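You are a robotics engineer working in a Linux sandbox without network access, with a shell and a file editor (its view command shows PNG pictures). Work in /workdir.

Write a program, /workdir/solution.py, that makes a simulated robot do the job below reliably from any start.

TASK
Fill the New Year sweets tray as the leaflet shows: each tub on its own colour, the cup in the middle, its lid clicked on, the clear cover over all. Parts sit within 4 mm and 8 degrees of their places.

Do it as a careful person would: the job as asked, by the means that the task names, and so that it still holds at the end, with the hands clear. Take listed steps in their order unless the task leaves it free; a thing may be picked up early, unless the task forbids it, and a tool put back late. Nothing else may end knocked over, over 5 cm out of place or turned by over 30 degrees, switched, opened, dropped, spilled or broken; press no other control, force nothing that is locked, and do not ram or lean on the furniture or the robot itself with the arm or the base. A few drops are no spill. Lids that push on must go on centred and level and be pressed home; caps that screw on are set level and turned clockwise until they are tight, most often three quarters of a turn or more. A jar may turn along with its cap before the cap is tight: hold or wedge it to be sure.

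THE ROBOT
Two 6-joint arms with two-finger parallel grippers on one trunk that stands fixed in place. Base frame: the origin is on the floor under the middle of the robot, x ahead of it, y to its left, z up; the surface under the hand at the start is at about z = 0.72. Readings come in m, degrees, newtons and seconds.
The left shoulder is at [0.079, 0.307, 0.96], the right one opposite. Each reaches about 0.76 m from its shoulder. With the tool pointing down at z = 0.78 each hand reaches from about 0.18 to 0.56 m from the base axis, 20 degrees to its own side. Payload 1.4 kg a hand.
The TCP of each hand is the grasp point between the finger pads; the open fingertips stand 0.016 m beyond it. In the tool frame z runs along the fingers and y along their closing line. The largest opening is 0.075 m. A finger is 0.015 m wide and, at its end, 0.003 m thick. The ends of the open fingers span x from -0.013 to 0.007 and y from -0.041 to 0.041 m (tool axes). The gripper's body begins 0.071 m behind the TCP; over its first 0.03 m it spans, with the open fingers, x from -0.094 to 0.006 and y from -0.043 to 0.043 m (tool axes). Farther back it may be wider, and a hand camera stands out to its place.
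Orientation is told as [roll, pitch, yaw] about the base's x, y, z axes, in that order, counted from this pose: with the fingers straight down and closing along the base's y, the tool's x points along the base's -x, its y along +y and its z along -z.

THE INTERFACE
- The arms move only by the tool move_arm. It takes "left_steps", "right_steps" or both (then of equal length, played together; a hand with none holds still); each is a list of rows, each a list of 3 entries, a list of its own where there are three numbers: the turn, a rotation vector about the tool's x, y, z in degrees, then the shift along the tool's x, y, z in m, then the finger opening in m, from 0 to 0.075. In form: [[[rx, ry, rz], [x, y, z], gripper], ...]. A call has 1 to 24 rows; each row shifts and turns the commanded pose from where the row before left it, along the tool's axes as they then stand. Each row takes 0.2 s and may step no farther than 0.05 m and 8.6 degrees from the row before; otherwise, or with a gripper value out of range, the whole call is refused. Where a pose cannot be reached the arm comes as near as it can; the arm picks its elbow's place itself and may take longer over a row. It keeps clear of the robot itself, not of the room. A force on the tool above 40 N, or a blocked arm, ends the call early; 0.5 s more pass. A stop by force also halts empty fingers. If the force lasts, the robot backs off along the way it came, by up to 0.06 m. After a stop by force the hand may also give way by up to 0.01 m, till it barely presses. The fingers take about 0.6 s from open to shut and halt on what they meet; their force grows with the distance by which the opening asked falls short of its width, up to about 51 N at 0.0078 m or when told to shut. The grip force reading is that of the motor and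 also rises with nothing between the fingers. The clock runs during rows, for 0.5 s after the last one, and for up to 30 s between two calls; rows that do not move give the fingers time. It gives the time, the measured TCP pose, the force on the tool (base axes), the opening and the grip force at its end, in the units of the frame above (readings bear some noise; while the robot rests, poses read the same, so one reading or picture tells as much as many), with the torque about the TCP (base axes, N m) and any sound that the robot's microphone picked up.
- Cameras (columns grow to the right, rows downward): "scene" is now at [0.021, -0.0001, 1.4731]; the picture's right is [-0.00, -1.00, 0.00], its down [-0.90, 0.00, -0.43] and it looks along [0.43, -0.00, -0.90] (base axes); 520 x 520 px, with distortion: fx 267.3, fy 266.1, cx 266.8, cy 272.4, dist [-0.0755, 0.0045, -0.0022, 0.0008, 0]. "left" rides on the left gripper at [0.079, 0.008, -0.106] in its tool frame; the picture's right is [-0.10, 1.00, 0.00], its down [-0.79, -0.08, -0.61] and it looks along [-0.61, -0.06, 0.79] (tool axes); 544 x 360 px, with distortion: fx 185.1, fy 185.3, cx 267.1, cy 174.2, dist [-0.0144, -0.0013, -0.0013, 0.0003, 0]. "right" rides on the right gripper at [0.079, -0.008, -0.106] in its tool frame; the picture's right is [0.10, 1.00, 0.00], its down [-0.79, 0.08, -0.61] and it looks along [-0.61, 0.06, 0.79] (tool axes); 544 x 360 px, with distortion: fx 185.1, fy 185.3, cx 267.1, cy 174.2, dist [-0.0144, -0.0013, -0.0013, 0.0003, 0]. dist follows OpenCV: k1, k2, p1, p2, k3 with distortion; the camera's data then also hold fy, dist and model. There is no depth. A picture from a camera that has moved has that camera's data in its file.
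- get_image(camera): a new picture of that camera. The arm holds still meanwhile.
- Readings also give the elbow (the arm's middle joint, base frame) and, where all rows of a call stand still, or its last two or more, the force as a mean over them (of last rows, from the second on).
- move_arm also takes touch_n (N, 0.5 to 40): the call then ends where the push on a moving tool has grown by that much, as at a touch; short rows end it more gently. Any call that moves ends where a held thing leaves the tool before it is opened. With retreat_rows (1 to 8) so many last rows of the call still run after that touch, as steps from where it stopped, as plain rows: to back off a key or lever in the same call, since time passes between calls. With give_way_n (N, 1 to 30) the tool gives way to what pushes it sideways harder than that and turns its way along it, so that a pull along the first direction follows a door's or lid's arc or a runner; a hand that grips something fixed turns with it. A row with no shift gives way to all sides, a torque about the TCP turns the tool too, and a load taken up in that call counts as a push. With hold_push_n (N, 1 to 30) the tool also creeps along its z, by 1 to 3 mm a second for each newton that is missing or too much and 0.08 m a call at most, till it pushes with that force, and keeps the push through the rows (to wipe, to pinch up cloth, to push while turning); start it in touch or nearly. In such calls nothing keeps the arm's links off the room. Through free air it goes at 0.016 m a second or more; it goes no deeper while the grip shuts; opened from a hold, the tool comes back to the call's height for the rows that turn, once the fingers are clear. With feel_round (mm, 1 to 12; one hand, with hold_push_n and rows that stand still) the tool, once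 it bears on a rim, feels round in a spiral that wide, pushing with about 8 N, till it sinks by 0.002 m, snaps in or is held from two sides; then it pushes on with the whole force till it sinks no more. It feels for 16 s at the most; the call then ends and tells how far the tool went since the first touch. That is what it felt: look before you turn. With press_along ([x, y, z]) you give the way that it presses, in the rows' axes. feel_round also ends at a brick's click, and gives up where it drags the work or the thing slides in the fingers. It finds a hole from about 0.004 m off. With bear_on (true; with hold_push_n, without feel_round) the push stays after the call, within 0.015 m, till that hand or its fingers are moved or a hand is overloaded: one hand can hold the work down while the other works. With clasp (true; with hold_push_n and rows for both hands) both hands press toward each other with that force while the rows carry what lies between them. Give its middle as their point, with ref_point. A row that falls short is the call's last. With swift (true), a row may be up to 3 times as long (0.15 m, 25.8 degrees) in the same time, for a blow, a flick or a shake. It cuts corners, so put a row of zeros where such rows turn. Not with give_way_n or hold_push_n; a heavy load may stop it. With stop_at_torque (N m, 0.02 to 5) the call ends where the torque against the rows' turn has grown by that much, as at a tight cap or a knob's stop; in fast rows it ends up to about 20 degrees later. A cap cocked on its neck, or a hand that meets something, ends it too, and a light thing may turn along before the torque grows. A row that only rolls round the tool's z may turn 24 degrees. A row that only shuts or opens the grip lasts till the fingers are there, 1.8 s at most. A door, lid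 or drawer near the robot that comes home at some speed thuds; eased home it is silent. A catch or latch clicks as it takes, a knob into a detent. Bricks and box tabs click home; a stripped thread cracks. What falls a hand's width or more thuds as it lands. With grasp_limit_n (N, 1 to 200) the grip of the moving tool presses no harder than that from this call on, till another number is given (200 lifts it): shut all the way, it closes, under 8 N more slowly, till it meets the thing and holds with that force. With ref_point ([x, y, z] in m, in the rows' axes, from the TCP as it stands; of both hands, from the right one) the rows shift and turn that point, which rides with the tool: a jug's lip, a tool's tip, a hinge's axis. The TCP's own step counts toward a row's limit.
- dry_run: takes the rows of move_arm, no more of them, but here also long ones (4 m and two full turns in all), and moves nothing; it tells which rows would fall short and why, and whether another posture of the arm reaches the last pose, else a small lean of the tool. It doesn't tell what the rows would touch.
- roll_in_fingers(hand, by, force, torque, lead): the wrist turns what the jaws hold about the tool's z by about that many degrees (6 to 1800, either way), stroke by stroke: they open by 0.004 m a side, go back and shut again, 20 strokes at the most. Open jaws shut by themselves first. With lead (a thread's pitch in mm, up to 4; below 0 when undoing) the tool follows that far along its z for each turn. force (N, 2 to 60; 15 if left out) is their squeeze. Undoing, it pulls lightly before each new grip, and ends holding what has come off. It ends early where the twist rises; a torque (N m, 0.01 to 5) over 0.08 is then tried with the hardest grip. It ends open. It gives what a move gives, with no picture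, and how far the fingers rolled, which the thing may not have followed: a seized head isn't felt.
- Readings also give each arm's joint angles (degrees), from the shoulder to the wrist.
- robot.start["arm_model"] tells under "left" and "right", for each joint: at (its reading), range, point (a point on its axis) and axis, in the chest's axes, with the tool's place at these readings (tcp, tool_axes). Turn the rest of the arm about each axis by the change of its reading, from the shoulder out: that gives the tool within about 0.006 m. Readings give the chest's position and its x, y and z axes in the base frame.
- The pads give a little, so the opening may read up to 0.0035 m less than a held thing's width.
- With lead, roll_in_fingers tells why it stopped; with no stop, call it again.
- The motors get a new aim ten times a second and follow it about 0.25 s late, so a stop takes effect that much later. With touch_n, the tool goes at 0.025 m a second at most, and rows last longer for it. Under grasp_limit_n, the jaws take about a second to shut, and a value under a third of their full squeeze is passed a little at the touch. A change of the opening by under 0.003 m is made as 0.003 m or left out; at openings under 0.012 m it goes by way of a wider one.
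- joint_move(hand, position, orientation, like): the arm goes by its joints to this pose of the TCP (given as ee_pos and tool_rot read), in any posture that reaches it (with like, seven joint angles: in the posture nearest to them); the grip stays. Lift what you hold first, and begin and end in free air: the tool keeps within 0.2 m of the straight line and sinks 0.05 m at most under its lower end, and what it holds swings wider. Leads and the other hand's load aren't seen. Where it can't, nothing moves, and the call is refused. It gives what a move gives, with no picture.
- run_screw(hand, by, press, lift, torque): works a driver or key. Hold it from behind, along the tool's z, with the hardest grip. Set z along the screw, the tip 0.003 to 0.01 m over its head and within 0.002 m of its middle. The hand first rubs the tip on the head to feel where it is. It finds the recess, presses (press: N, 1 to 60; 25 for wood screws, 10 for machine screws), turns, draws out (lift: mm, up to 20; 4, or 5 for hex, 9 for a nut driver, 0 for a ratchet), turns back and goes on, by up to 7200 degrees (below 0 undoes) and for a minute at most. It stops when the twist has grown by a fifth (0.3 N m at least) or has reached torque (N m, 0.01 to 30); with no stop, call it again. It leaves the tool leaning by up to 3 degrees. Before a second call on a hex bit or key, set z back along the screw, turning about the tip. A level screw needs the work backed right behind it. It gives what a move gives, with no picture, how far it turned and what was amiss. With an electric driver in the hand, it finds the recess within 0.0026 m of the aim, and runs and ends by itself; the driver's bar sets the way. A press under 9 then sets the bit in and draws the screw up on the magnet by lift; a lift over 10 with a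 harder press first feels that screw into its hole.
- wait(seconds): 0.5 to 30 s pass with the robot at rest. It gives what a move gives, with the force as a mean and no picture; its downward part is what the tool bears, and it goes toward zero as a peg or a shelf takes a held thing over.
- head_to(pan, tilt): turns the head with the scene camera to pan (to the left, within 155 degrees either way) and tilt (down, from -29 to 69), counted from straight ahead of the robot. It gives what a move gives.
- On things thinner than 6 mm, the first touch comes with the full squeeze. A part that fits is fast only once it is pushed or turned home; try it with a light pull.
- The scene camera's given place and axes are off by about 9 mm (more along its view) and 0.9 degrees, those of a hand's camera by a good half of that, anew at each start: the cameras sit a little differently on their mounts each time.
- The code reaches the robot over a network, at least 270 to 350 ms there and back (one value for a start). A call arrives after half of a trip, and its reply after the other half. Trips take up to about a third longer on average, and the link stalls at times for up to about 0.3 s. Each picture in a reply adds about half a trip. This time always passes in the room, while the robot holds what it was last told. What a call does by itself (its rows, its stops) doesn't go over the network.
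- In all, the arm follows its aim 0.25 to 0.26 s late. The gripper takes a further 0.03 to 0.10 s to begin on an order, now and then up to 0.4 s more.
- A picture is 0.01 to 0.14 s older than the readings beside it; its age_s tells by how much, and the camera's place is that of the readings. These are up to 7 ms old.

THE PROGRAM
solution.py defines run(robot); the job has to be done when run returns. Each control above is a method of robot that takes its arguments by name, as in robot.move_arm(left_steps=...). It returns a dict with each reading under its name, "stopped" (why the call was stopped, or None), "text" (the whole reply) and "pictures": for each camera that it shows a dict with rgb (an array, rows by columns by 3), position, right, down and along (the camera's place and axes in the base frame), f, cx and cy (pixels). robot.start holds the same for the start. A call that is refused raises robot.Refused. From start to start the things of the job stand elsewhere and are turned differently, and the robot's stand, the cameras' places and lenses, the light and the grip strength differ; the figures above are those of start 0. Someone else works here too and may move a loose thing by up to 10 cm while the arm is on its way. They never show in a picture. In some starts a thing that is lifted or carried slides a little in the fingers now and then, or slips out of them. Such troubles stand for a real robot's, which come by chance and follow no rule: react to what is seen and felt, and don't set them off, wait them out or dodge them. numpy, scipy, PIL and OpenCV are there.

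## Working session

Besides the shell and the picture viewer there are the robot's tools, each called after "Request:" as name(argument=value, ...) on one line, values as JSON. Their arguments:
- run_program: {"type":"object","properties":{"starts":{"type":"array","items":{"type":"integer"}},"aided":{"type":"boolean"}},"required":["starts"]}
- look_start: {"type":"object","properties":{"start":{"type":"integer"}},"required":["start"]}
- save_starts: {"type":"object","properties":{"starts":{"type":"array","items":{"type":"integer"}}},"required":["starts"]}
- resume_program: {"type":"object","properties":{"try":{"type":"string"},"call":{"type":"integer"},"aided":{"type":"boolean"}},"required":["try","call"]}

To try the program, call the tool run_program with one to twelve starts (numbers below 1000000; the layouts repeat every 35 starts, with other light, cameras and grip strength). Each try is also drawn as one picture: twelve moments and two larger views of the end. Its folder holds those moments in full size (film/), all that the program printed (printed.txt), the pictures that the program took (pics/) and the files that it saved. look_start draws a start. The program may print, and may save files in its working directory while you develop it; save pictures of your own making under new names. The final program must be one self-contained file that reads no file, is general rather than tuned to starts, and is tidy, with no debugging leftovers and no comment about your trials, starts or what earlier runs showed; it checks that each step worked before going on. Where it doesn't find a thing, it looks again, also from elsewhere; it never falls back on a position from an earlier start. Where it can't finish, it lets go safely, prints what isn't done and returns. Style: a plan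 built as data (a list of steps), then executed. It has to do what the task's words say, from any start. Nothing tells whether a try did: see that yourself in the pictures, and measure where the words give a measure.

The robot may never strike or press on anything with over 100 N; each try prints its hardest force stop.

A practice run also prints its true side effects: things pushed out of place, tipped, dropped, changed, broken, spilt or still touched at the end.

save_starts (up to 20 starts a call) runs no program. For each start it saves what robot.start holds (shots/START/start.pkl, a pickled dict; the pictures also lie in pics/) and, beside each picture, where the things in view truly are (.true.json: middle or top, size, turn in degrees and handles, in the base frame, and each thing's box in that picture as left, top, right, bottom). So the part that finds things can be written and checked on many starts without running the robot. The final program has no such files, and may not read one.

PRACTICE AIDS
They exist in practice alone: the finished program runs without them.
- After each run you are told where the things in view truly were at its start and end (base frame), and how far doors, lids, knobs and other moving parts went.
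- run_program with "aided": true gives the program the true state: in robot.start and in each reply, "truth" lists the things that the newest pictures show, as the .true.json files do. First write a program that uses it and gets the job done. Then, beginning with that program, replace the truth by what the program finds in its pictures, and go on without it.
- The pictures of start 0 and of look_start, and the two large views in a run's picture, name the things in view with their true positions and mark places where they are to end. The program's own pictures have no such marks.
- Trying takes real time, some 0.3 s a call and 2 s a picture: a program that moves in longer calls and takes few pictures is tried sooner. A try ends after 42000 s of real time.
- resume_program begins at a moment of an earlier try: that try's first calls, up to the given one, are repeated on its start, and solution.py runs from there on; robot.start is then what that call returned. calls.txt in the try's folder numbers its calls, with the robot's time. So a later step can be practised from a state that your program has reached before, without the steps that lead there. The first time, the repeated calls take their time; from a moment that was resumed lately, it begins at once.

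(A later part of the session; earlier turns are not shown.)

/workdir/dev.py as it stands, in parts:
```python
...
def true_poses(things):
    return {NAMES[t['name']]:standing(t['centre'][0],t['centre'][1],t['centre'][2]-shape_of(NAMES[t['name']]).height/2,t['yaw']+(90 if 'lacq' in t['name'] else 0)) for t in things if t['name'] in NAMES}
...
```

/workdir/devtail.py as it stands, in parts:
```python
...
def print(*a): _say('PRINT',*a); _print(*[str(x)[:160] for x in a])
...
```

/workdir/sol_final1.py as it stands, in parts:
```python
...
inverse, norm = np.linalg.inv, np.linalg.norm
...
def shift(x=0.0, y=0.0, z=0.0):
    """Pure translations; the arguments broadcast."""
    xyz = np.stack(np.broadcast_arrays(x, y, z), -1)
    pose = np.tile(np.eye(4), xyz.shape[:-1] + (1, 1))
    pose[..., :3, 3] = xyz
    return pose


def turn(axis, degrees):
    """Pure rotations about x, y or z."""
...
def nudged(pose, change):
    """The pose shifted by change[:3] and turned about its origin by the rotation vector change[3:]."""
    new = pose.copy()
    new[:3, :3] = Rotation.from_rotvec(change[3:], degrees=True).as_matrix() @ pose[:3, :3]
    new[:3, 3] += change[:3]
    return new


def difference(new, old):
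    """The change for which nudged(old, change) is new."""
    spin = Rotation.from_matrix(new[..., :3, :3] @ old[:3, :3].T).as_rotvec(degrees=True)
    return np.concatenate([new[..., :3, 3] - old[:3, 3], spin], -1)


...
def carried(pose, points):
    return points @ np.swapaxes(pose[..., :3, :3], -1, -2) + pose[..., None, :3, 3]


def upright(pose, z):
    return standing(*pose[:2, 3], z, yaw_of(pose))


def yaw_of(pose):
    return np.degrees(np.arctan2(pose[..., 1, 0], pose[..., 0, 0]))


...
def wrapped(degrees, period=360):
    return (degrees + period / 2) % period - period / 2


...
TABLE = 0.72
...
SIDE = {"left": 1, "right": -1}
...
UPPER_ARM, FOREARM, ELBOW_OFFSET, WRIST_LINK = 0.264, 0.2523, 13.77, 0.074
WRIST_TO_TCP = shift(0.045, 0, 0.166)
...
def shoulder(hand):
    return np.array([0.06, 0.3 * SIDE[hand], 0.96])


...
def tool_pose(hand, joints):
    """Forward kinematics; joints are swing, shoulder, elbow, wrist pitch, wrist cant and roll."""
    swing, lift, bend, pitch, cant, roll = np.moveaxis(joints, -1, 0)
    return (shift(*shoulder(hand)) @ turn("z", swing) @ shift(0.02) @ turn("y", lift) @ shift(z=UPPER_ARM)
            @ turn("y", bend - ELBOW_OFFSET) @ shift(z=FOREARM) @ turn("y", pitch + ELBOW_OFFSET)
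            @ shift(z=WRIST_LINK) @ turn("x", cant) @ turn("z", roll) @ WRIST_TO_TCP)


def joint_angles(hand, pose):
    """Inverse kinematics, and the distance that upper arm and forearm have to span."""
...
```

```bash
cd /workdir; cat > t63.py <<'E'
from dev import *
import sys
np.set_printoptions(precision=2)
D=pickle.load(open('v/cals.pkl','rb'))
out=pickle.load(open('v/cal1008.pkl','rb'))
D['027b']=out[27]
Q0=np.array([30,40,75,50,0,0.])
def tool_pose2(hand,joints,L):
    swing, lift, bend, pitch, cant, roll = np.moveaxis(joints, -1, 0)
    return (shift(*(shoulder(hand)+L[:3])) @ turn("z", swing) @ shift(0.02) @ turn("y", lift) @ shift(z=UPPER_ARM+L[3])
            @ turn("y", bend - ELBOW_OFFSET) @ shift(z=FOREARM+L[4]) @ turn("y", pitch + ELBOW_OFFSET)
            @ shift(z=WRIST_LINK+L[5]) @ turn("x", cant) @ turn("z", roll) @ WRIST_TO_TCP)
def model(name,hand,q,x):
    q0=Q0*[-SIDE[hand],1,1,1,1,1]
    if name=='off': return tool_pose(hand,q+x[:6])
    if name.startswith('gain'): return tool_pose(hand,q+x[:6]+x[6:12]*(q-q0))
    if name=='links': return tool_pose2(hand,q+x[:6],x[6:12])
    if name=='sag':
        T=tool_pose(hand,q); r=np.hypot(*(T[:,:2,3]-shoulder(hand)[:2]).T)
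        e=np.zeros_like(q); e[:,1]=x[6]*(r-.5); e[:,2]=x[7]*(r-.02-UPPER_ARM*np.sin(np.radians(q[:,1]))-.3)
        return tool_pose(hand,q+x[:6]+e)
SP={'off':[1.5]*6,'gain.01':[1.5]*6+[.01]*6,'gain.03':[1.5]*6+[.03]*6,'links':[1.5]*6+[.003]*6,'sag':[1.5]*6+[5,5]}
def solve(name,e,skip=None):
    sp=np.array((SP[name]+[.005]*3+[.6]*3)*2+[.02,.02,2]); n=len(SP[name])+6
    tray=upright(e['tray'],TABLE)
    A=[(a['hand'],*map(np.array,zip(*a['sight'])),a['told'],a['tips']) for a in e['arms']]
    def parts(v):
        v=v*sp; t=nudged(tray,np.array([*v[-3:-1],0,0,0,v[-1]])); o=[]
        for k,(h,q,s,told,tips) in enumerate(A):
            x=v[k*n:k*n+n]; m=nudged(told,x[-6:])
            o.append((difference(model(name,h,q,x)@m@s,t),carried(m,tips[None])[0]))
        return o,t
    def res(v):
        r=[]
        for k,(d,tp) in enumerate(parts(v)[0]):
            d=d/([.0006]*3+[.25]*3)
            if skip is not None: d=np.delete(d,skip%len(d),0)
            r+=[d.ravel(),tp/.0005]
        return np.concatenate(r+[v])
    r=least_squares(res,np.zeros(len(sp)),ftol=1e-3)
    return r,parts(r.x),r.x*sp
def one(k):
    e=D[k]; s=f'{k:14s}'; R=[]
    true=true_poses(list(e['truth'].values())).get('tray')
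    for name in SP:
        r,(o,t),x=solve(name,e)
        loo=np.array([[d[j%len(d)] for d,_ in solve(name,e,j)[1][0]] for j in range(6)])
        l=norm(loo[...,:3],axis=-1)*1e3; te=norm((t-true)[:2,3])*1e3
        s+=f' | {np.abs(r.fun).max():4.1f} c{2*r.cost:4.0f} loo {np.sqrt((l**2).mean()):3.1f}/{l.max():4.1f} T{te:3.0f}'; R.append([np.abs(r.fun).max(),2*r.cost,np.sqrt((l**2).mean()),l.max(),te])
    return s,R
if __name__=='__main__':
    from multiprocessing import Pool
    print(list(SP)); RR=[]
    for s,R in Pool(2).imap(one,list(D)): print(s,flush=True); RR.append(R)
    print(np.mean(RR,0)); print(np.median(RR,0))
E
OMP_NUM_THREADS=1 timeout 570 python t63.py
```

```text
['off', 'gain.01', 'gain.03', 'links', 'sag']
017_start13    |  3.1 c 118 loo 1.8/ 3.5 T 14 |  2.6 c  89 loo 2.0/ 3.7 T 15 |  2.7 c  84 loo 2.3/ 4.6 T 16 |  2.9 c  94 loo 1.7/ 3.1 T 13 |  3.1 c 112 loo 2.1/ 3.9 T 13
017_start16    |  2.5 c  95 loo 2.0/ 3.5 T  9 |  2.4 c  82 loo 2.1/ 3.8 T 10 |  2.4 c  80 loo 2.2/ 3.9 T 10 |  2.3 c  85 loo 2.1/ 3.5 T 10 |  2.4 c  90 loo 2.1/ 3.4 T 10
017_start22    |  3.2 c  99 loo 1.7/ 2.9 T  7 |  3.2 c  83 loo 2.0/ 3.6 T  7 |  3.2 c  81 loo 2.4/ 5.0 T  7 |  3.1 c  80 loo 1.7/ 2.6 T  2 |  3.2 c  98 loo 1.9/ 3.2 T  7
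017_start23    |  2.9 c  93 loo 1.5/ 2.6 T  5 |  2.3 c  69 loo 1.3/ 1.9 T  7 |  2.3 c  65 loo 1.3/ 2.0 T  7 |  2.4 c  67 loo 1.2/ 1.6 T  7 |  2.8 c  92 loo 1.7/ 2.8 T  6
017_start33    |  2.8 c 115 loo 1.7/ 3.1 T 18 |  2.6 c  92 loo 1.9/ 3.0 T 16 |  2.6 c  89 loo 2.0/ 3.4 T 16 |  2.6 c 100 loo 1.9/ 3.3 T 16 |  2.7 c 112 loo 2.0/ 3.8 T 17
017_start6     |  3.9 c 130 loo 1.8/ 2.6 T 13 |  4.0 c 115 loo 1.9/ 2.5 T 12 |  4.2 c 111 loo 1.9/ 2.8 T 12 |  3.8 c 116 loo 1.7/ 2.5 T 12 |  3.7 c 120 loo 1.9/ 2.7 T 13
017_start7     |  2.4 c 109 loo 2.2/ 3.2 T  6 |  2.3 c  92 loo 2.3/ 4.0 T  4 |  2.4 c  85 loo 2.3/ 4.2 T  4 |  2.3 c  98 loo 2.3/ 3.8 T  3 |  2.6 c 104 loo 2.5/ 4.1 T  5
017_start9     |  3.2 c 144 loo 2.4/ 3.3 T  6 |  2.8 c 109 loo 3.5/ 8.7 T  7 |  2.8 c 104 loo 4.4/12.3 T  7 |  2.6 c 110 loo 2.4/ 3.8 T 10 |  2.8 c 134 loo 2.8/ 3.8 T  7
018_start35    |  3.1 c 110 loo 1.7/ 2.3 T 12 |  2.4 c  74 loo 1.3/ 2.1 T 11 |  2.4 c  68 loo 1.3/ 2.3 T 11 |  2.7 c  87 loo 1.5/ 2.4 T 10 |  3.4 c 105 loo 2.0/ 3.0 T 11
018_start36    |  3.2 c 101 loo 2.0/ 4.5 T  8 |  2.8 c  77 loo 2.5/ 4.8 T  8 |  3.0 c  72 loo 2.6/ 4.7 T  8 |  2.8 c  74 loo 2.0/ 3.6 T  6 |  2.7 c  93 loo 2.1/ 4.2 T  8
018_start37    |  2.8 c  99 loo 1.9/ 3.4 T  6 |  2.7 c  79 loo 2.1/ 3.1 T  6 |  2.8 c  75 loo 2.3/ 3.5 T  6 |  2.6 c  79 loo 1.9/ 3.6 T  9 |  2.7 c  96 loo 2.1/ 3.5 T  6
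018_start38    |  2.8 c 107 loo 1.7/ 2.5 T  7 |  2.8 c  93 loo 2.1/ 3.2 T  8 |  2.8 c  88 loo 2.3/ 3.6 T  7 |  2.5 c  89 loo 1.8/ 2.9 T  5 |  2.7 c 100 loo 1.9/ 2.8 T  9
018_start45    |  3.6 c 116 loo 2.0/ 3.7 T  2 |  3.4 c  97 loo 2.3/ 4.9 T  2 |  3.3 c  91 loo 2.8/ 7.1 T  2 |  3.4 c  98 loo 1.9/ 3.7 T  6 |  3.6 c 114 loo 2.7/ 5.9 T  3
018_start46    |  2.8 c 105 loo 1.6/ 2.7 T  7 |  2.8 c  85 loo 1.8/ 3.1 T  8 |  2.8 c  81 loo 1.8/ 3.1 T  8 |  2.8 c  93 loo 1.8/ 2.9 T  6 |  2.8 c 103 loo 1.9/ 3.0 T  8
018_start47    |  2.8 c 117 loo 2.0/ 3.5 T 10 |  2.4 c  82 loo 2.0/ 3.7 T 13 |  2.4 c  76 loo 2.1/ 3.7 T 12 |  2.3 c  84 loo 1.9/ 2.9 T  7 |  2.6 c  96 loo 2.1/ 3.6 T 10
018_start49    |  3.6 c 137 loo 1.8/ 3.0 T 12 |  3.2 c 113 loo 2.0/ 3.4 T  8 |  3.3 c 107 loo 2.2/ 3.7 T  8 |  3.3 c 121 loo 1.8/ 3.3 T 10 |  3.4 c 132 loo 2.0/ 2.8 T 10
018_start50    |  2.8 c 103 loo 1.7/ 2.9 T  7 |  2.2 c  68 loo 1.6/ 2.6 T  4 |  2.3 c  62 loo 1.6/ 2.8 T  3 |  2.2 c  71 loo 1.5/ 2.5 T  5 |  2.2 c  86 loo 1.7/ 2.5 T  4
018_start52    |  3.1 c 110 loo 1.9/ 3.6 T  5 |  2.9 c  80 loo 2.0/ 3.5 T  6 |  3.0 c  75 loo 2.1/ 3.7 T  6 |  2.8 c  81 loo 1.8/ 3.4 T  4 |  3.2 c 105 loo 2.1/ 3.7 T  6
018_start53    |  3.3 c 113 loo 1.6/ 2.2 T  7 |  2.9 c  88 loo 1.5/ 2.7 T  7 |  2.9 c  84 loo 1.7/ 2.9 T  7 |  2.8 c  91 loo 1.4/ 2.0 T  8 |  2.9 c 101 loo 1.7/ 2.5 T  7
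018_start69    |  4.0 c 131 loo 1.9/ 3.5 T  5 |  3.7 c 119 loo 2.1/ 4.2 T  5 |  3.7 c 116 loo 2.2/ 4.3 T  5 |  3.5 c 111 loo 2.0/ 3.7 T  4 |  3.7 c 126 loo 2.4/ 3.9 T  5
023_start46    |  2.9 c 112 loo 1.6/ 2.3 T  7 |  2.8 c  88 loo 1.7/ 3.1 T  7 |  2.8 c  85 loo 1.9/ 3.7 T  8 |  2.8 c  95 loo 1.7/ 2.8 T  5 |  2.9 c 107 loo 1.9/ 2.6 T  7
023_start47    |  2.9 c 107 loo 1.8/ 3.6 T 12 |  2.4 c  77 loo 1.7/ 2.9 T 15 |  2.4 c  73 loo 1.9/ 3.3 T 15 |  2.3 c  74 loo 1.5/ 2.6 T  9 |  2.6 c  89 loo 1.7/ 3.4 T 12
023_start54    |  2.2 c 103 loo 1.7/ 2.3 T  8 |  2.3 c  77 loo 2.0/ 3.0 T 11 |  2.2 c  72 loo 2.3/ 4.3 T 11 |  2.3 c  78 loo 1.7/ 3.4 T  9 |  2.3 c  92 loo 1.8/ 2.6 T  9
023_start55    |  3.0 c  87 loo 1.8/ 3.0 T  5 |  2.7 c  72 loo 2.0/ 3.8 T  5 |  2.7 c  70 loo 2.0/ 4.0 T  5 |  2.7 c  73 loo 1.8/ 3.3 T  5 |  2.9 c  86 loo 2.2/ 3.7 T  5
023_start56    |  7.5 c 304 loo 3.7/ 9.3 T 21 |  3.7 c 209 loo 3.9/ 9.3 T 16 |  3.6 c 192 loo 4.2/ 9.4 T 15 |  5.9 c 255 loo 3.8/ 9.1 T 20 |  7.4 c 296 loo 3.9/ 9.4 T 18
023_start59    |  3.2 c 101 loo 1.7/ 3.0 T  4 |  3.0 c  86 loo 1.7/ 2.8 T  7 |  3.0 c  83 loo 1.8/ 2.8 T  7 |  3.1 c  90 loo 1.6/ 2.8 T  5 |  3.1 c  94 loo 1.6/ 2.9 T  5
023_start60    |  2.8 c 102 loo 1.8/ 3.0 T  4 |  2.8 c  81 loo 1.8/ 3.1 T  6 |  2.9 c  76 loo 2.0/ 3.3 T  5 |  2.6 c  81 loo 1.6/ 2.9 T  5 |  2.7 c  94 loo 2.0/ 2.8 T  4
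023_start61    |  2.3 c  75 loo 1.5/ 2.2 T 12 |  1.9 c  54 loo 1.4/ 2.8 T 16 |  1.9 c  50 loo 1.8/ 4.2 T 15 |  2.0 c  57 loo 1.3/ 1.9 T 12 |  2.2 c  74 loo 1.6/ 2.3 T 12
023_start62    |  3.0 c 101 loo 1.7/ 2.6 T  7 |  2.8 c  82 loo 1.8/ 3.2 T  5 |  2.7 c  79 loo 2.0/ 3.4 T  5 |  2.8 c  83 loo 1.6/ 2.7 T  4 |  3.0 c  98 loo 2.0/ 3.3 T  8
023_start63    |  3.1 c 144 loo 2.2/ 3.8 T 21 |  2.5 c  84 loo 1.9/ 3.3 T 17 |  2.3 c  73 loo 2.3/ 3.8 T 18 |  2.6 c  75 loo 1.6/ 2.3 T 19 |  3.0 c 124 loo 2.1/ 3.6 T 18
023_start64    |  2.9 c 106 loo 2.1/ 3.6 T  6 |  2.6 c  69 loo 1.8/ 3.8 T  5 |  2.4 c  64 loo 2.0/ 3.9 T  5 |  2.8 c  69 loo 1.7/ 3.6 T  7 |  2.6 c  84 loo 2.0/ 3.6 T  7
023_start69    |  2.9 c 123 loo 1.9/ 3.6 T  4 |  2.9 c 107 loo 2.2/ 4.0 T  3 |  3.0 c 103 loo 2.3/ 4.0 T  3 |  2.7 c 104 loo 2.0/ 3.5 T  3 |  2.9 c 115 loo 2.1/ 4.2 T  4
024_start39    |  3.3 c 150 loo 2.3/ 3.9 T  7 |  3.4 c 131 loo 2.7/ 4.5 T  5 |  3.3 c 124 loo 2.7/ 4.5 T  5 |  3.2 c 111 loo 2.1/ 3.7 T  9 |  3.3 c 136 loo 2.4/ 4.2 T  6
024_start40    |  3.6 c 117 loo 2.0/ 2.7 T  6 |  3.6 c  97 loo 1.9/ 3.3 T  5 |  3.6 c  92 loo 2.1/ 3.5 T  5 |  3.3 c  93 loo 1.6/ 2.8 T  8 |  3.7 c 114 loo 2.2/ 3.3 T  5
024_start41    |  3.2 c 131 loo 1.9/ 2.9 T 12 |  2.8 c 107 loo 2.1/ 3.9 T 10 |  2.7 c 103 loo 2.3/ 4.3 T 10 |  2.8 c 104 loo 1.9/ 3.4 T  9 |  2.9 c 123 loo 2.2/ 3.2 T  9
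024_start42    |  2.9 c  98 loo 1.9/ 3.1 T  5 |  2.7 c  76 loo 1.9/ 3.6 T  3 |  2.6 c  73 loo 2.0/ 3.7 T  3 |  2.8 c  80 loo 1.8/ 3.3 T  3 |  2.8 c  92 loo 2.3/ 3.9 T  4
024_start43    |  2.8 c  93 loo 1.7/ 2.9 T  5 |  2.6 c  74 loo 1.6/ 2.8 T  4 |  2.6 c  71 loo 1.7/ 2.9 T  4 |  2.4 c  75 loo 1.6/ 2.9 T  1 |  2.9 c  87 loo 1.8/ 2.9 T  4
024_start44    |  2.6 c 106 loo 1.9/ 2.7 T  6 |  2.1 c  80 loo 2.0/ 3.2 T  9 |  2.3 c  75 loo 2.1/ 4.3 T  9 |  2.1 c  79 loo 1.7/ 2.6 T  8 |  2.3 c  99 loo 2.2/ 2.9 T  7
024_start57    |  3.4 c 116 loo 1.9/ 3.1 T  8 |  3.3 c  80 loo 2.1/ 4.4 T 11 |  3.2 c  76 loo 2.3/ 4.8 T 11 |  3.3 c  75 loo 1.7/ 3.3 T  9 |  3.3 c  95 loo 1.9/ 3.4 T 11
024_start58    |  2.6 c  94 loo 1.6/ 2.1 T  7 |  2.3 c  80 loo 1.6/ 2.2 T  8 |  2.3 c  77 loo 1.7/ 2.4 T  8 |  2.3 c  82 loo 1.6/ 2.5 T  6 |  2.7 c  93 loo 1.7/ 2.1 T  6
024_start65    |  2.4 c  71 loo 1.3/ 2.2 T  9 |  2.5 c  64 loo 1.4/ 2.2 T  7 |  2.6 c  59 loo 1.4/ 2.2 T  7 |  2.4 c  64 loo 1.3/ 2.2 T  7 |  2.2 c  69 loo 1.4/ 2.4 T  8
024_start66    |  3.1 c 125 loo 2.1/ 2.9 T  3 |  3.3 c 113 loo 2.4/ 3.9 T  3 |  3.3 c 110 loo 2.5/ 4.0 T  2 |  3.1 c 109 loo 2.2/ 3.8 T  3 |  3.3 c 115 loo 2.4/ 3.7 T  3
024_start67    |  3.4 c 129 loo 1.8/ 2.9 T  4 |  3.4 c  99 loo 1.9/ 3.2 T  5 |  3.3 c  96 loo 2.0/ 3.3 T  5 |  3.2 c  98 loo 1.7/ 2.9 T  3 |  3.5 c 119 loo 2.1/ 3.0 T  5
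024_start68    |  2.8 c  90 loo 1.5/ 2.3 T 16 |  3.0 c  80 loo 1.6/ 2.3 T 16 |  3.2 c  77 loo 1.8/ 2.5 T 16 |  2.7 c  82 loo 1.5/ 2.3 T 13 |  2.8 c  87 loo 1.8/ 2.7 T 15
025_start116   |  2.6 c 101 loo 1.7/ 2.8 T  8 |  2.4 c  71 loo 1.5/ 2.6 T  6 |  2.4 c  66 loo 1.6/ 2.8 T  7 |  2.5 c  83 loo 1.6/ 2.7 T  7 |  2.7 c  97 loo 1.8/ 2.7 T  8
025_start46    |  2.9 c 104 loo 1.6/ 2.1 T  8 |  2.8 c  85 loo 1.7/ 2.7 T  7 |  2.8 c  81 loo 1.9/ 3.5 T  7 |  2.8 c  90 loo 1.7/ 2.6 T  5 |  2.9 c 102 loo 1.8/ 2.5 T  8
025_start74    |  3.4 c 142 loo 2.0/ 2.9 T  6 |  3.2 c  87 loo 1.7/ 3.2 T  3 |  3.2 c  82 loo 1.8/ 3.3 T  3 |  3.3 c  88 loo 1.6/ 2.7 T  4 |  3.3 c 118 loo 2.2/ 3.8 T  2
025_start81    |  3.1 c 101 loo 1.9/ 2.8 T  7 |  3.0 c  86 loo 2.2/ 3.4 T  6 |  3.0 c  84 loo 2.8/ 6.0 T  6 |  3.0 c  88 loo 2.1/ 3.2 T  6 |  3.1 c  97 loo 2.3/ 4.2 T  8
027_start1008  |  8.7 c 339 loo 3.9/ 8.7 T 19 |  6.9 c 200 loo 3.3/ 7.1 T 14 |  6.6 c 181 loo 3.2/ 7.0 T 14 |  7.3 c 210 loo 3.3/ 7.3 T 15 |  7.3 c 278 loo 3.7/ 8.0 T 13
027b           | 10.1 c 371 loo 4.6/12.3 T 19 |  8.7 c 255 loo 4.5/11.5 T 14 |  8.5 c 243 loo 4.7/11.3 T 14 |  8.7 c 259 loo 4.6/11.7 T 16 |  8.8 c 298 loo 4.8/11.9 T 12
[[  3.35 123.92   1.96   3.41   8.6 ]
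 [  3.02  94.64   2.05   3.75   8.24]
 [  3.01  89.69   2.22   4.2    8.26]
 [  3.04  96.66   1.88   3.36   7.76]
 [  3.21 113.85   2.15   3.68   8.19]]
[[  3.   108.35   1.83   2.94   7.22]
 [  2.8   84.42   1.95   3.24   7.24]
 [  2.79  80.77   2.1    3.69   7.26]
 [  2.77  87.66   1.73   2.9    7.03]
 [  2.88 100.57   2.05   3.32   7.56]]
```

```bash
cd /workdir; cat > t64.py <<'E'
from dev import *
np.set_printoptions(precision=1)
D=pickle.load(open('v/cals.pkl','rb')); out=pickle.load(open('v/cal1008.pkl','rb')); D['027b']=out[27]
for k in ['027_start1008','027b','023_start56','023_start63','018_start35']:
    e=D[k]; true=true_poses(list(e['truth'].values()))['tray']
    tr=true@turn('z',60*round(wrapped(yaw_of(e['res'][0])-yaw_of(true))/60))
    for a in e['arms']:
        if k.startswith('027') and a['hand']=='left': continue
        q,seen=map(np.array,zip(*a['sight'])); m=nudged(a['told'],a['err'][6:]); m[:3,3]-=carried(m,a['tips'][None])[0]
        T=tr@inverse(seen)@inverse(m); qt=joint_angles(a['hand'],T)[0]
        print(k,a['hand'],'mount',a['err'][6:]*[1e3,1e3,1e3,1,1,1])
        for x,y,t,s in zip(q,qt,T,seen): print('   ',x,'sum',x[1:4].sum().round(),'dq',y-x,'dsum',(y-x)[1:4].sum().round(1),'tcp',difference(t,tool_pose(a['hand'],x))*[1e3,1e3,1e3,1,1,1],'range',(norm(s[:3,3])*1e3).round())
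E
OMP_NUM_THREADS=1 timeout 570 python t64.py
```

```text
027_start1008 right mount [-6.6  1.6  8.   0.4  0.3  0.2]
    [37.9 52.  49.  63.9  1.9  7.8] sum 165.0 dq [ 1.1 -3.5  5.9 -6.3 -0.6 -0.5] dsum -3.9 tcp [-2.1 12.7  3.6  2.7 -2.8  1.8] range 291.0
    [ 34.5  31.1  90.7  37.3  -5.8 -65. ] sum 159.0 dq [ 1.6 -3.3  4.  -4.7 -0.1 -0.3] dsum -4.1 tcp [-5.4 12.9 10.5  2.4 -3.3  2. ] range 300.0
    [ 51.3  61.   37.5  78.4  24.3 -54.3] sum 177.0 dq [ 1.6 -2.8  5.5 -5.8 -1.1  0. ] dsum -3.1 tcp [-7.5 16.8 -3.3  3.1 -1.   1.7] range 305.0
    [ 31.3  59.6  34.2  79.   -8.1 -39.7] sum 173.0 dq [ 1.5 -2.1  4.2 -5.8 -0.7 -0.9] dsum -3.7 tcp [ 2.9 19.5 -1.1  2.5 -2.9  2.5] range 296.0
    [53.6 57.3 49.6 68.8 35.8 44.6] sum 176.0 dq [ 1.5 -3.3  5.8 -5.3 -0.8  0.8] dsum -2.8 tcp [-9.7 12.3  0.1  3.1 -1.2  1. ] range 300.0
    [32.9 34.4 82.8 46.9  3.  96.4] sum 164.0 dq [ 1.2 -3.6  4.7 -5.1 -0.5 -0.5] dsum -4.0 tcp [-6.4  9.2  9.7  2.4 -3.2  1.8] range 302.0
027b right mount [-6.8  2.1  8.   0.5  0.4  0.3]
    [ 47.7  44.1  68.   49.1  16.5 -12. ] sum 161.0 dq [ 1.5 -2.7  4.  -4.8 -0.5 -0.1] dsum -3.5 tcp [-6.6 13.6  5.3  2.9 -2.   1.8] range 291.0
    [ 39.9  46.3  77.3  40.2   4.2 -78.8] sum 164.0 dq [ 1.7 -3.4  5.6 -6.2 -0.3 -0.2] dsum -4.0 tcp [-8.  14.2  6.3  2.8 -2.8  2. ] range 239.0
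    [ 31.7  67.2  32.6  71.8  -9.1 -39.7] sum 172.0 dq [ 1.4 -3.1  6.8 -7.6 -1.  -1.2] dsum -3.9 tcp [ 2.1 19.3 -2.1  2.9 -3.1  2.8] range 235.0
    [ 27.   35.6  85.6  36.9 -14.8 -26.1] sum 158.0 dq [ 1.2 -3.6  4.7 -5.5 -0.3 -0.8] dsum -4.4 tcp [-2.3  9.8  9.2  2.1 -4.1  2. ] range 293.0
    [53.1 60.2 43.9 70.6 34.7 44.2] sum 175.0 dq [ 1.5 -4.5  8.2 -7.  -0.7  0.4] dsum -3.3 tcp [-10.   11.8   0.4   3.2  -1.5   1.3] range 294.0
    [33.2 37.  80.  47.5  3.2 97.1] sum 165.0 dq [ 1.2 -3.9  5.5 -5.8 -0.2 -0.6] dsum -4.2 tcp [-7.   8.5  9.   2.3 -3.4  1.8] range 293.0
023_start56 left mount [ 4.1 -2.5 -4.5  0.4  0.1 -0.2]
    [-43.2  54.8  56.   54.4   0.6   1.7] sum 165.0 dq [-2.8 -2.5  4.1 -5.6 -5.  -0.4] dsum -4.0 tcp [ -1.2 -14.1   4.7   0.5  -6.1  -1. ] range 245.0
    [ -50.3   46.4   77.1   46.   -17.1 -107. ] sum 169.0 dq [-2.7 -1.6  1.9 -3.3 -4.8 -1. ] dsum -3.0 tcp [ -2.6 -12.3   8.8   0.2  -5.6  -0.8] range 258.0
    [-47.4  58.6  37.3  77.8  -7.3 -48.2] sum 174.0 dq [-2.5 -2.9  4.7 -5.6 -4.6 -0.5] dsum -3.8 tcp [  0.1 -13.    3.4   0.1  -5.9  -1.4] range 310.0
    [-52.   36.2  82.5  44.2  -8.8  21.6] sum 163.0 dq [-2.9 -1.   0.8 -3.2 -4.8 -0.7] dsum -3.4 tcp [ -1.1 -15.1   9.3  -0.2  -5.6  -0.7] range 305.0
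    [-37.5  61.5  30.9  81.6  16.3  50.3] sum 174.0 dq [-2.  -4.7  9.1 -8.7 -4.8 -0.4] dsum -4.3 tcp [ 5.8 -8.8 -0.9  1.1 -6.2 -0.9] range 300.0
    [-45.7  30.7  87.7  45.3   4.4  89.1] sum 164.0 dq [-3.4 -1.6  1.6 -3.7 -5.3 -1.1] dsum -3.7 tcp [ -2.9 -14.5  11.6   0.5  -5.9  -0.6] range 313.0
023_start56 right mount [-1.7  2.   6.3 -0.3 -0.2  0.2]
    [ 27.6  29.   87.8  48.9  -4.7 -17.3] sum 166.0 dq [-0.8  5.5 -7.8  8.3  1.5 -0.4] dsum 5.9 tcp [  3.2 -10.   -3.7  -4.    4.6  -0.7] range 294.0
    [  31.1   13.7  111.1   31.1   -6.6 -105.5] sum 156.0 dq [-0.5  4.4 -4.5  6.   1.4 -0.4] dsum 5.9 tcp [  1.1  -8.5 -14.3  -4.2   4.2  -0.6] range 295.0
    [ 36.1  48.2  52.6  72.9  -1.5 -88.1] sum 174.0 dq [-0.8  5.3 -8.5  8.7  1.5  0. ] dsum 5.5 tcp [ -1.3 -14.4  -5.3  -4.5   3.6  -0.9] range 300.0
    [38.2 34.2 80.5 50.2 10.  48.6] sum 165.0 dq [-1.5  4.7 -6.5  7.2  0.9 -1.1] dsum 5.3 tcp [  5.7 -14.8  -7.2  -4.3   3.7  -0.7] range 280.0
    [39.8 49.1 52.3 74.5 13.8 96.3] sum 176.0 dq [-1.6  4.9 -8.   7.9  1.1 -1. ] dsum 4.9 tcp [  4.2 -18.6  -5.4  -4.1   3.3  -0.7] range 303.0
    [ 32.7  14.7 112.2  28.2   3.7 103.1] sum 155.0 dq [-1.5  4.1 -4.3  5.8  0.7 -1.3] dsum 5.5 tcp [  4.7 -12.6 -14.7  -3.9   4.2  -0.6] range 292.0
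023_start63 left mount [-9.5  2.1  7.2 -0.5  0.2  0.2]
    [-21.8  43.4  82.3  33.3  13.2 -21.5] sum 159.0 dq [-0.3  1.1 -2.1  2.2 -1.4  2.2] dsum 1.2 tcp [ 1.4  3.  -2.1  2.2 -0.1 -1.7] range 226.0
    [-37.1  31.7  87.2  40.8 -14.4 -93. ] sum 160.0 dq [ 0.3  0.6 -1.   1.4 -0.8  2.6] dsum 1.0 tcp [ 0.4  5.6 -1.6  2.3  0.3 -1.8] range 288.0
    [-43.4  55.4  46.5  67.5 -21.7 -15.1] sum 169.0 dq [ 0.1  1.8 -3.3  2.4 -0.8  2.6] dsum 0.9 tcp [ 3.3  3.7  1.2  2.2  0.5 -2.2] range 281.0
    [-23.4  32.6 106.8   8.3  18.3  54.7] sum 148.0 dq [-0.6  0.6 -1.3  2.  -1.4  2.3] dsum 1.3 tcp [ 0.7  0.  -1.   2.4 -0.4 -1.7] range 231.0
    [-37.5  35.1  82.4  42.8  -6.1  66. ] sum 160.0 dq [-0.3  1.2 -2.   2.2 -1.2  2.1] dsum 1.4 tcp [ 2.2  0.8  0.7  2.5  0.1 -1.9] range 287.0
    [-12.6  40.3  79.3  47.1  33.9  96.7] sum 167.0 dq [-0.7  0.6 -1.3  1.5 -1.4  1.7] dsum 0.8 tcp [ 0.1 -1.9 -0.6  1.6 -0.5 -1.7] range 292.0
023_start63 right mount [-7.7 -1.2 -0.3  0.1 -0.1 -0.2]
    [36.1 57.7 50.2 57.2 -1.7 -8.1] sum 165.0 dq [ 1.1 -3.7  6.9 -7.  -0.4 -0.4] dsum -3.8 tcp [-2.2 11.9  2.1  2.5 -2.9  1.6] range 244.0
    [ 29.9  34.8  86.3  41.7 -13.2 -83.3] sum 163.0 dq [ 1.2 -3.7  4.8 -5.3 -0.3 -0.2] dsum -4.1 tcp [-4.5 10.4  9.7  2.3 -3.5  1.5] range 300.0
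    [ 51.6  60.7  39.9  76.4  24.8 -53.9] sum 177.0 dq [ 1.6 -2.8  5.6 -5.7 -0.9  0.5] dsum -2.9 tcp [-8.3 15.5 -3.3  3.  -1.2  1.2] range 306.0
    [42.5 30.9 93.  33.9 15.3 27.3] sum 158.0 dq [ 1.6 -2.8  3.4 -4.1 -0.   0.5] dsum -3.5 tcp [-6.8 11.6  7.7  2.7 -2.5  1.2] range 313.0
    [53.4 55.9 50.4 68.5 35.6 44.7] sum 175.0 dq [ 1.5 -3.2  5.7 -5.3 -0.8  1. ] dsum -2.8 tcp [-9.5 12.4 -0.3  3.3 -1.2  0.8] range 310.0
    [ 26.2  29.   97.6  34.6  -8.  109.4] sum 161.0 dq [ 0.8 -3.6  4.5 -5.  -0.6 -0.6] dsum -4.1 tcp [-6.1  6.1 11.4  2.2 -3.5  1.5] range 307.0
018_start35 left mount [-1.4 -2.8  4.6 -0.1 -0.2  0.4]
    [-49.6  39.5  88.8  33.6 -16.8  10.3] sum 162.0 dq [ 1.2  2.  -2.2  2.9  0.1  1.9] dsum 2.8 tcp [ 4.5 10.4 -6.1  2.8  1.8 -0.6] range 246.0
    [-37.6  22.9  99.4  35.7  -2.  -97.6] sum 158.0 dq [ 1.4  2.  -2.2  3.4  0.4  1.9] dsum 3.2 tcp [ 2.2 10.3 -8.6  2.2  2.4 -0.6] range 300.0
    [-44.6  52.8  55.9  63.4 -14.6 -75.6] sum 172.0 dq [ 1.2  2.8 -4.1  4.2  0.   1.7] dsum 2.9 tcp [ 3.3 11.5 -5.4  2.4  2.3 -0.5] range 253.0
    [-38.7  11.5 125.6   4.5  -1.4 -33.4] sum 141.0 dq [ 1.1  1.9 -1.8  3.2  0.5  2.2] dsum 3.2 tcp [ 1.6  9.1 -8.9  2.8  2.  -0.9] range 297.0
    [-58.2  47.2  64.6  60.1 -23.9  49. ] sum 172.0 dq [ 1.1  3.1 -4.2  4.4 -0.   1.7] dsum 3.3 tcp [ 6.6  8.  -5.2  3.5  2.  -0.4] range 295.0
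    [-39.6  21.  104.5  27.3   4.1  60.9] sum 153.0 dq [ 0.6  2.1 -2.2  3.3 -0.2  1.5] dsum 3.2 tcp [ 1.   6.3 -7.3  2.6  1.9 -0.7] range 295.0
018_start35 right mount [ 8.  -3.8 -3.6 -0.3 -0.3 -0.6]
    [38.7 31.8 84.  50.4  6.1 22.7] sum 166.0 dq [-0.1 -0.7  0.7 -1.1 -1.4 -2.3] dsum -1.1 tcp [-0.2  2.4  2.   1.2 -0.2  2.5] range 314.0
    [ 48.8  51.9  54.8  75.8  16.3 -83.3] sum 182.0 dq [ 0.2 -1.7  3.4 -3.1 -1.5 -1.9] dsum -1.4 tcp [-3.1  5.1 -4.2  1.7  0.6  2. ] range 297.0
    [ 41.3  18.8 107.4  35.5   5.7 -75.9] sum 162.0 dq [ 0.9 -0.8  0.8 -0.9 -0.7 -1.9] dsum -1.0 tcp [-3.3  8.   2.3  0.5 -0.6  3. ] range 315.0
    [56.5 50.3 61.  72.2 36.7 66.9] sum 184.0 dq [ 0.  -0.5  1.3 -1.7 -1.7 -1.8] dsum -0.9 tcp [-3.3  2.6 -3.1  0.8  1.5  1.4] range 314.0
    [ 32.   18.1 108.   35.7   3.   95.1] sum 162.0 dq [ 0.  -1.3  1.2 -1.2 -1.2 -2.6] dsum -1.3 tcp [-4.2  2.   4.2  0.9 -0.9  2.9] range 313.0
    [ 51.8  36.7  96.6  38.9  36.  107.8] sum 172.0 dq [ 0.  -1.2  2.1 -2.1 -1.4 -2.1] dsum -1.2 tcp [-5.2  0.5 -1.4  0.7  0.9  1.9] range 259.0
```

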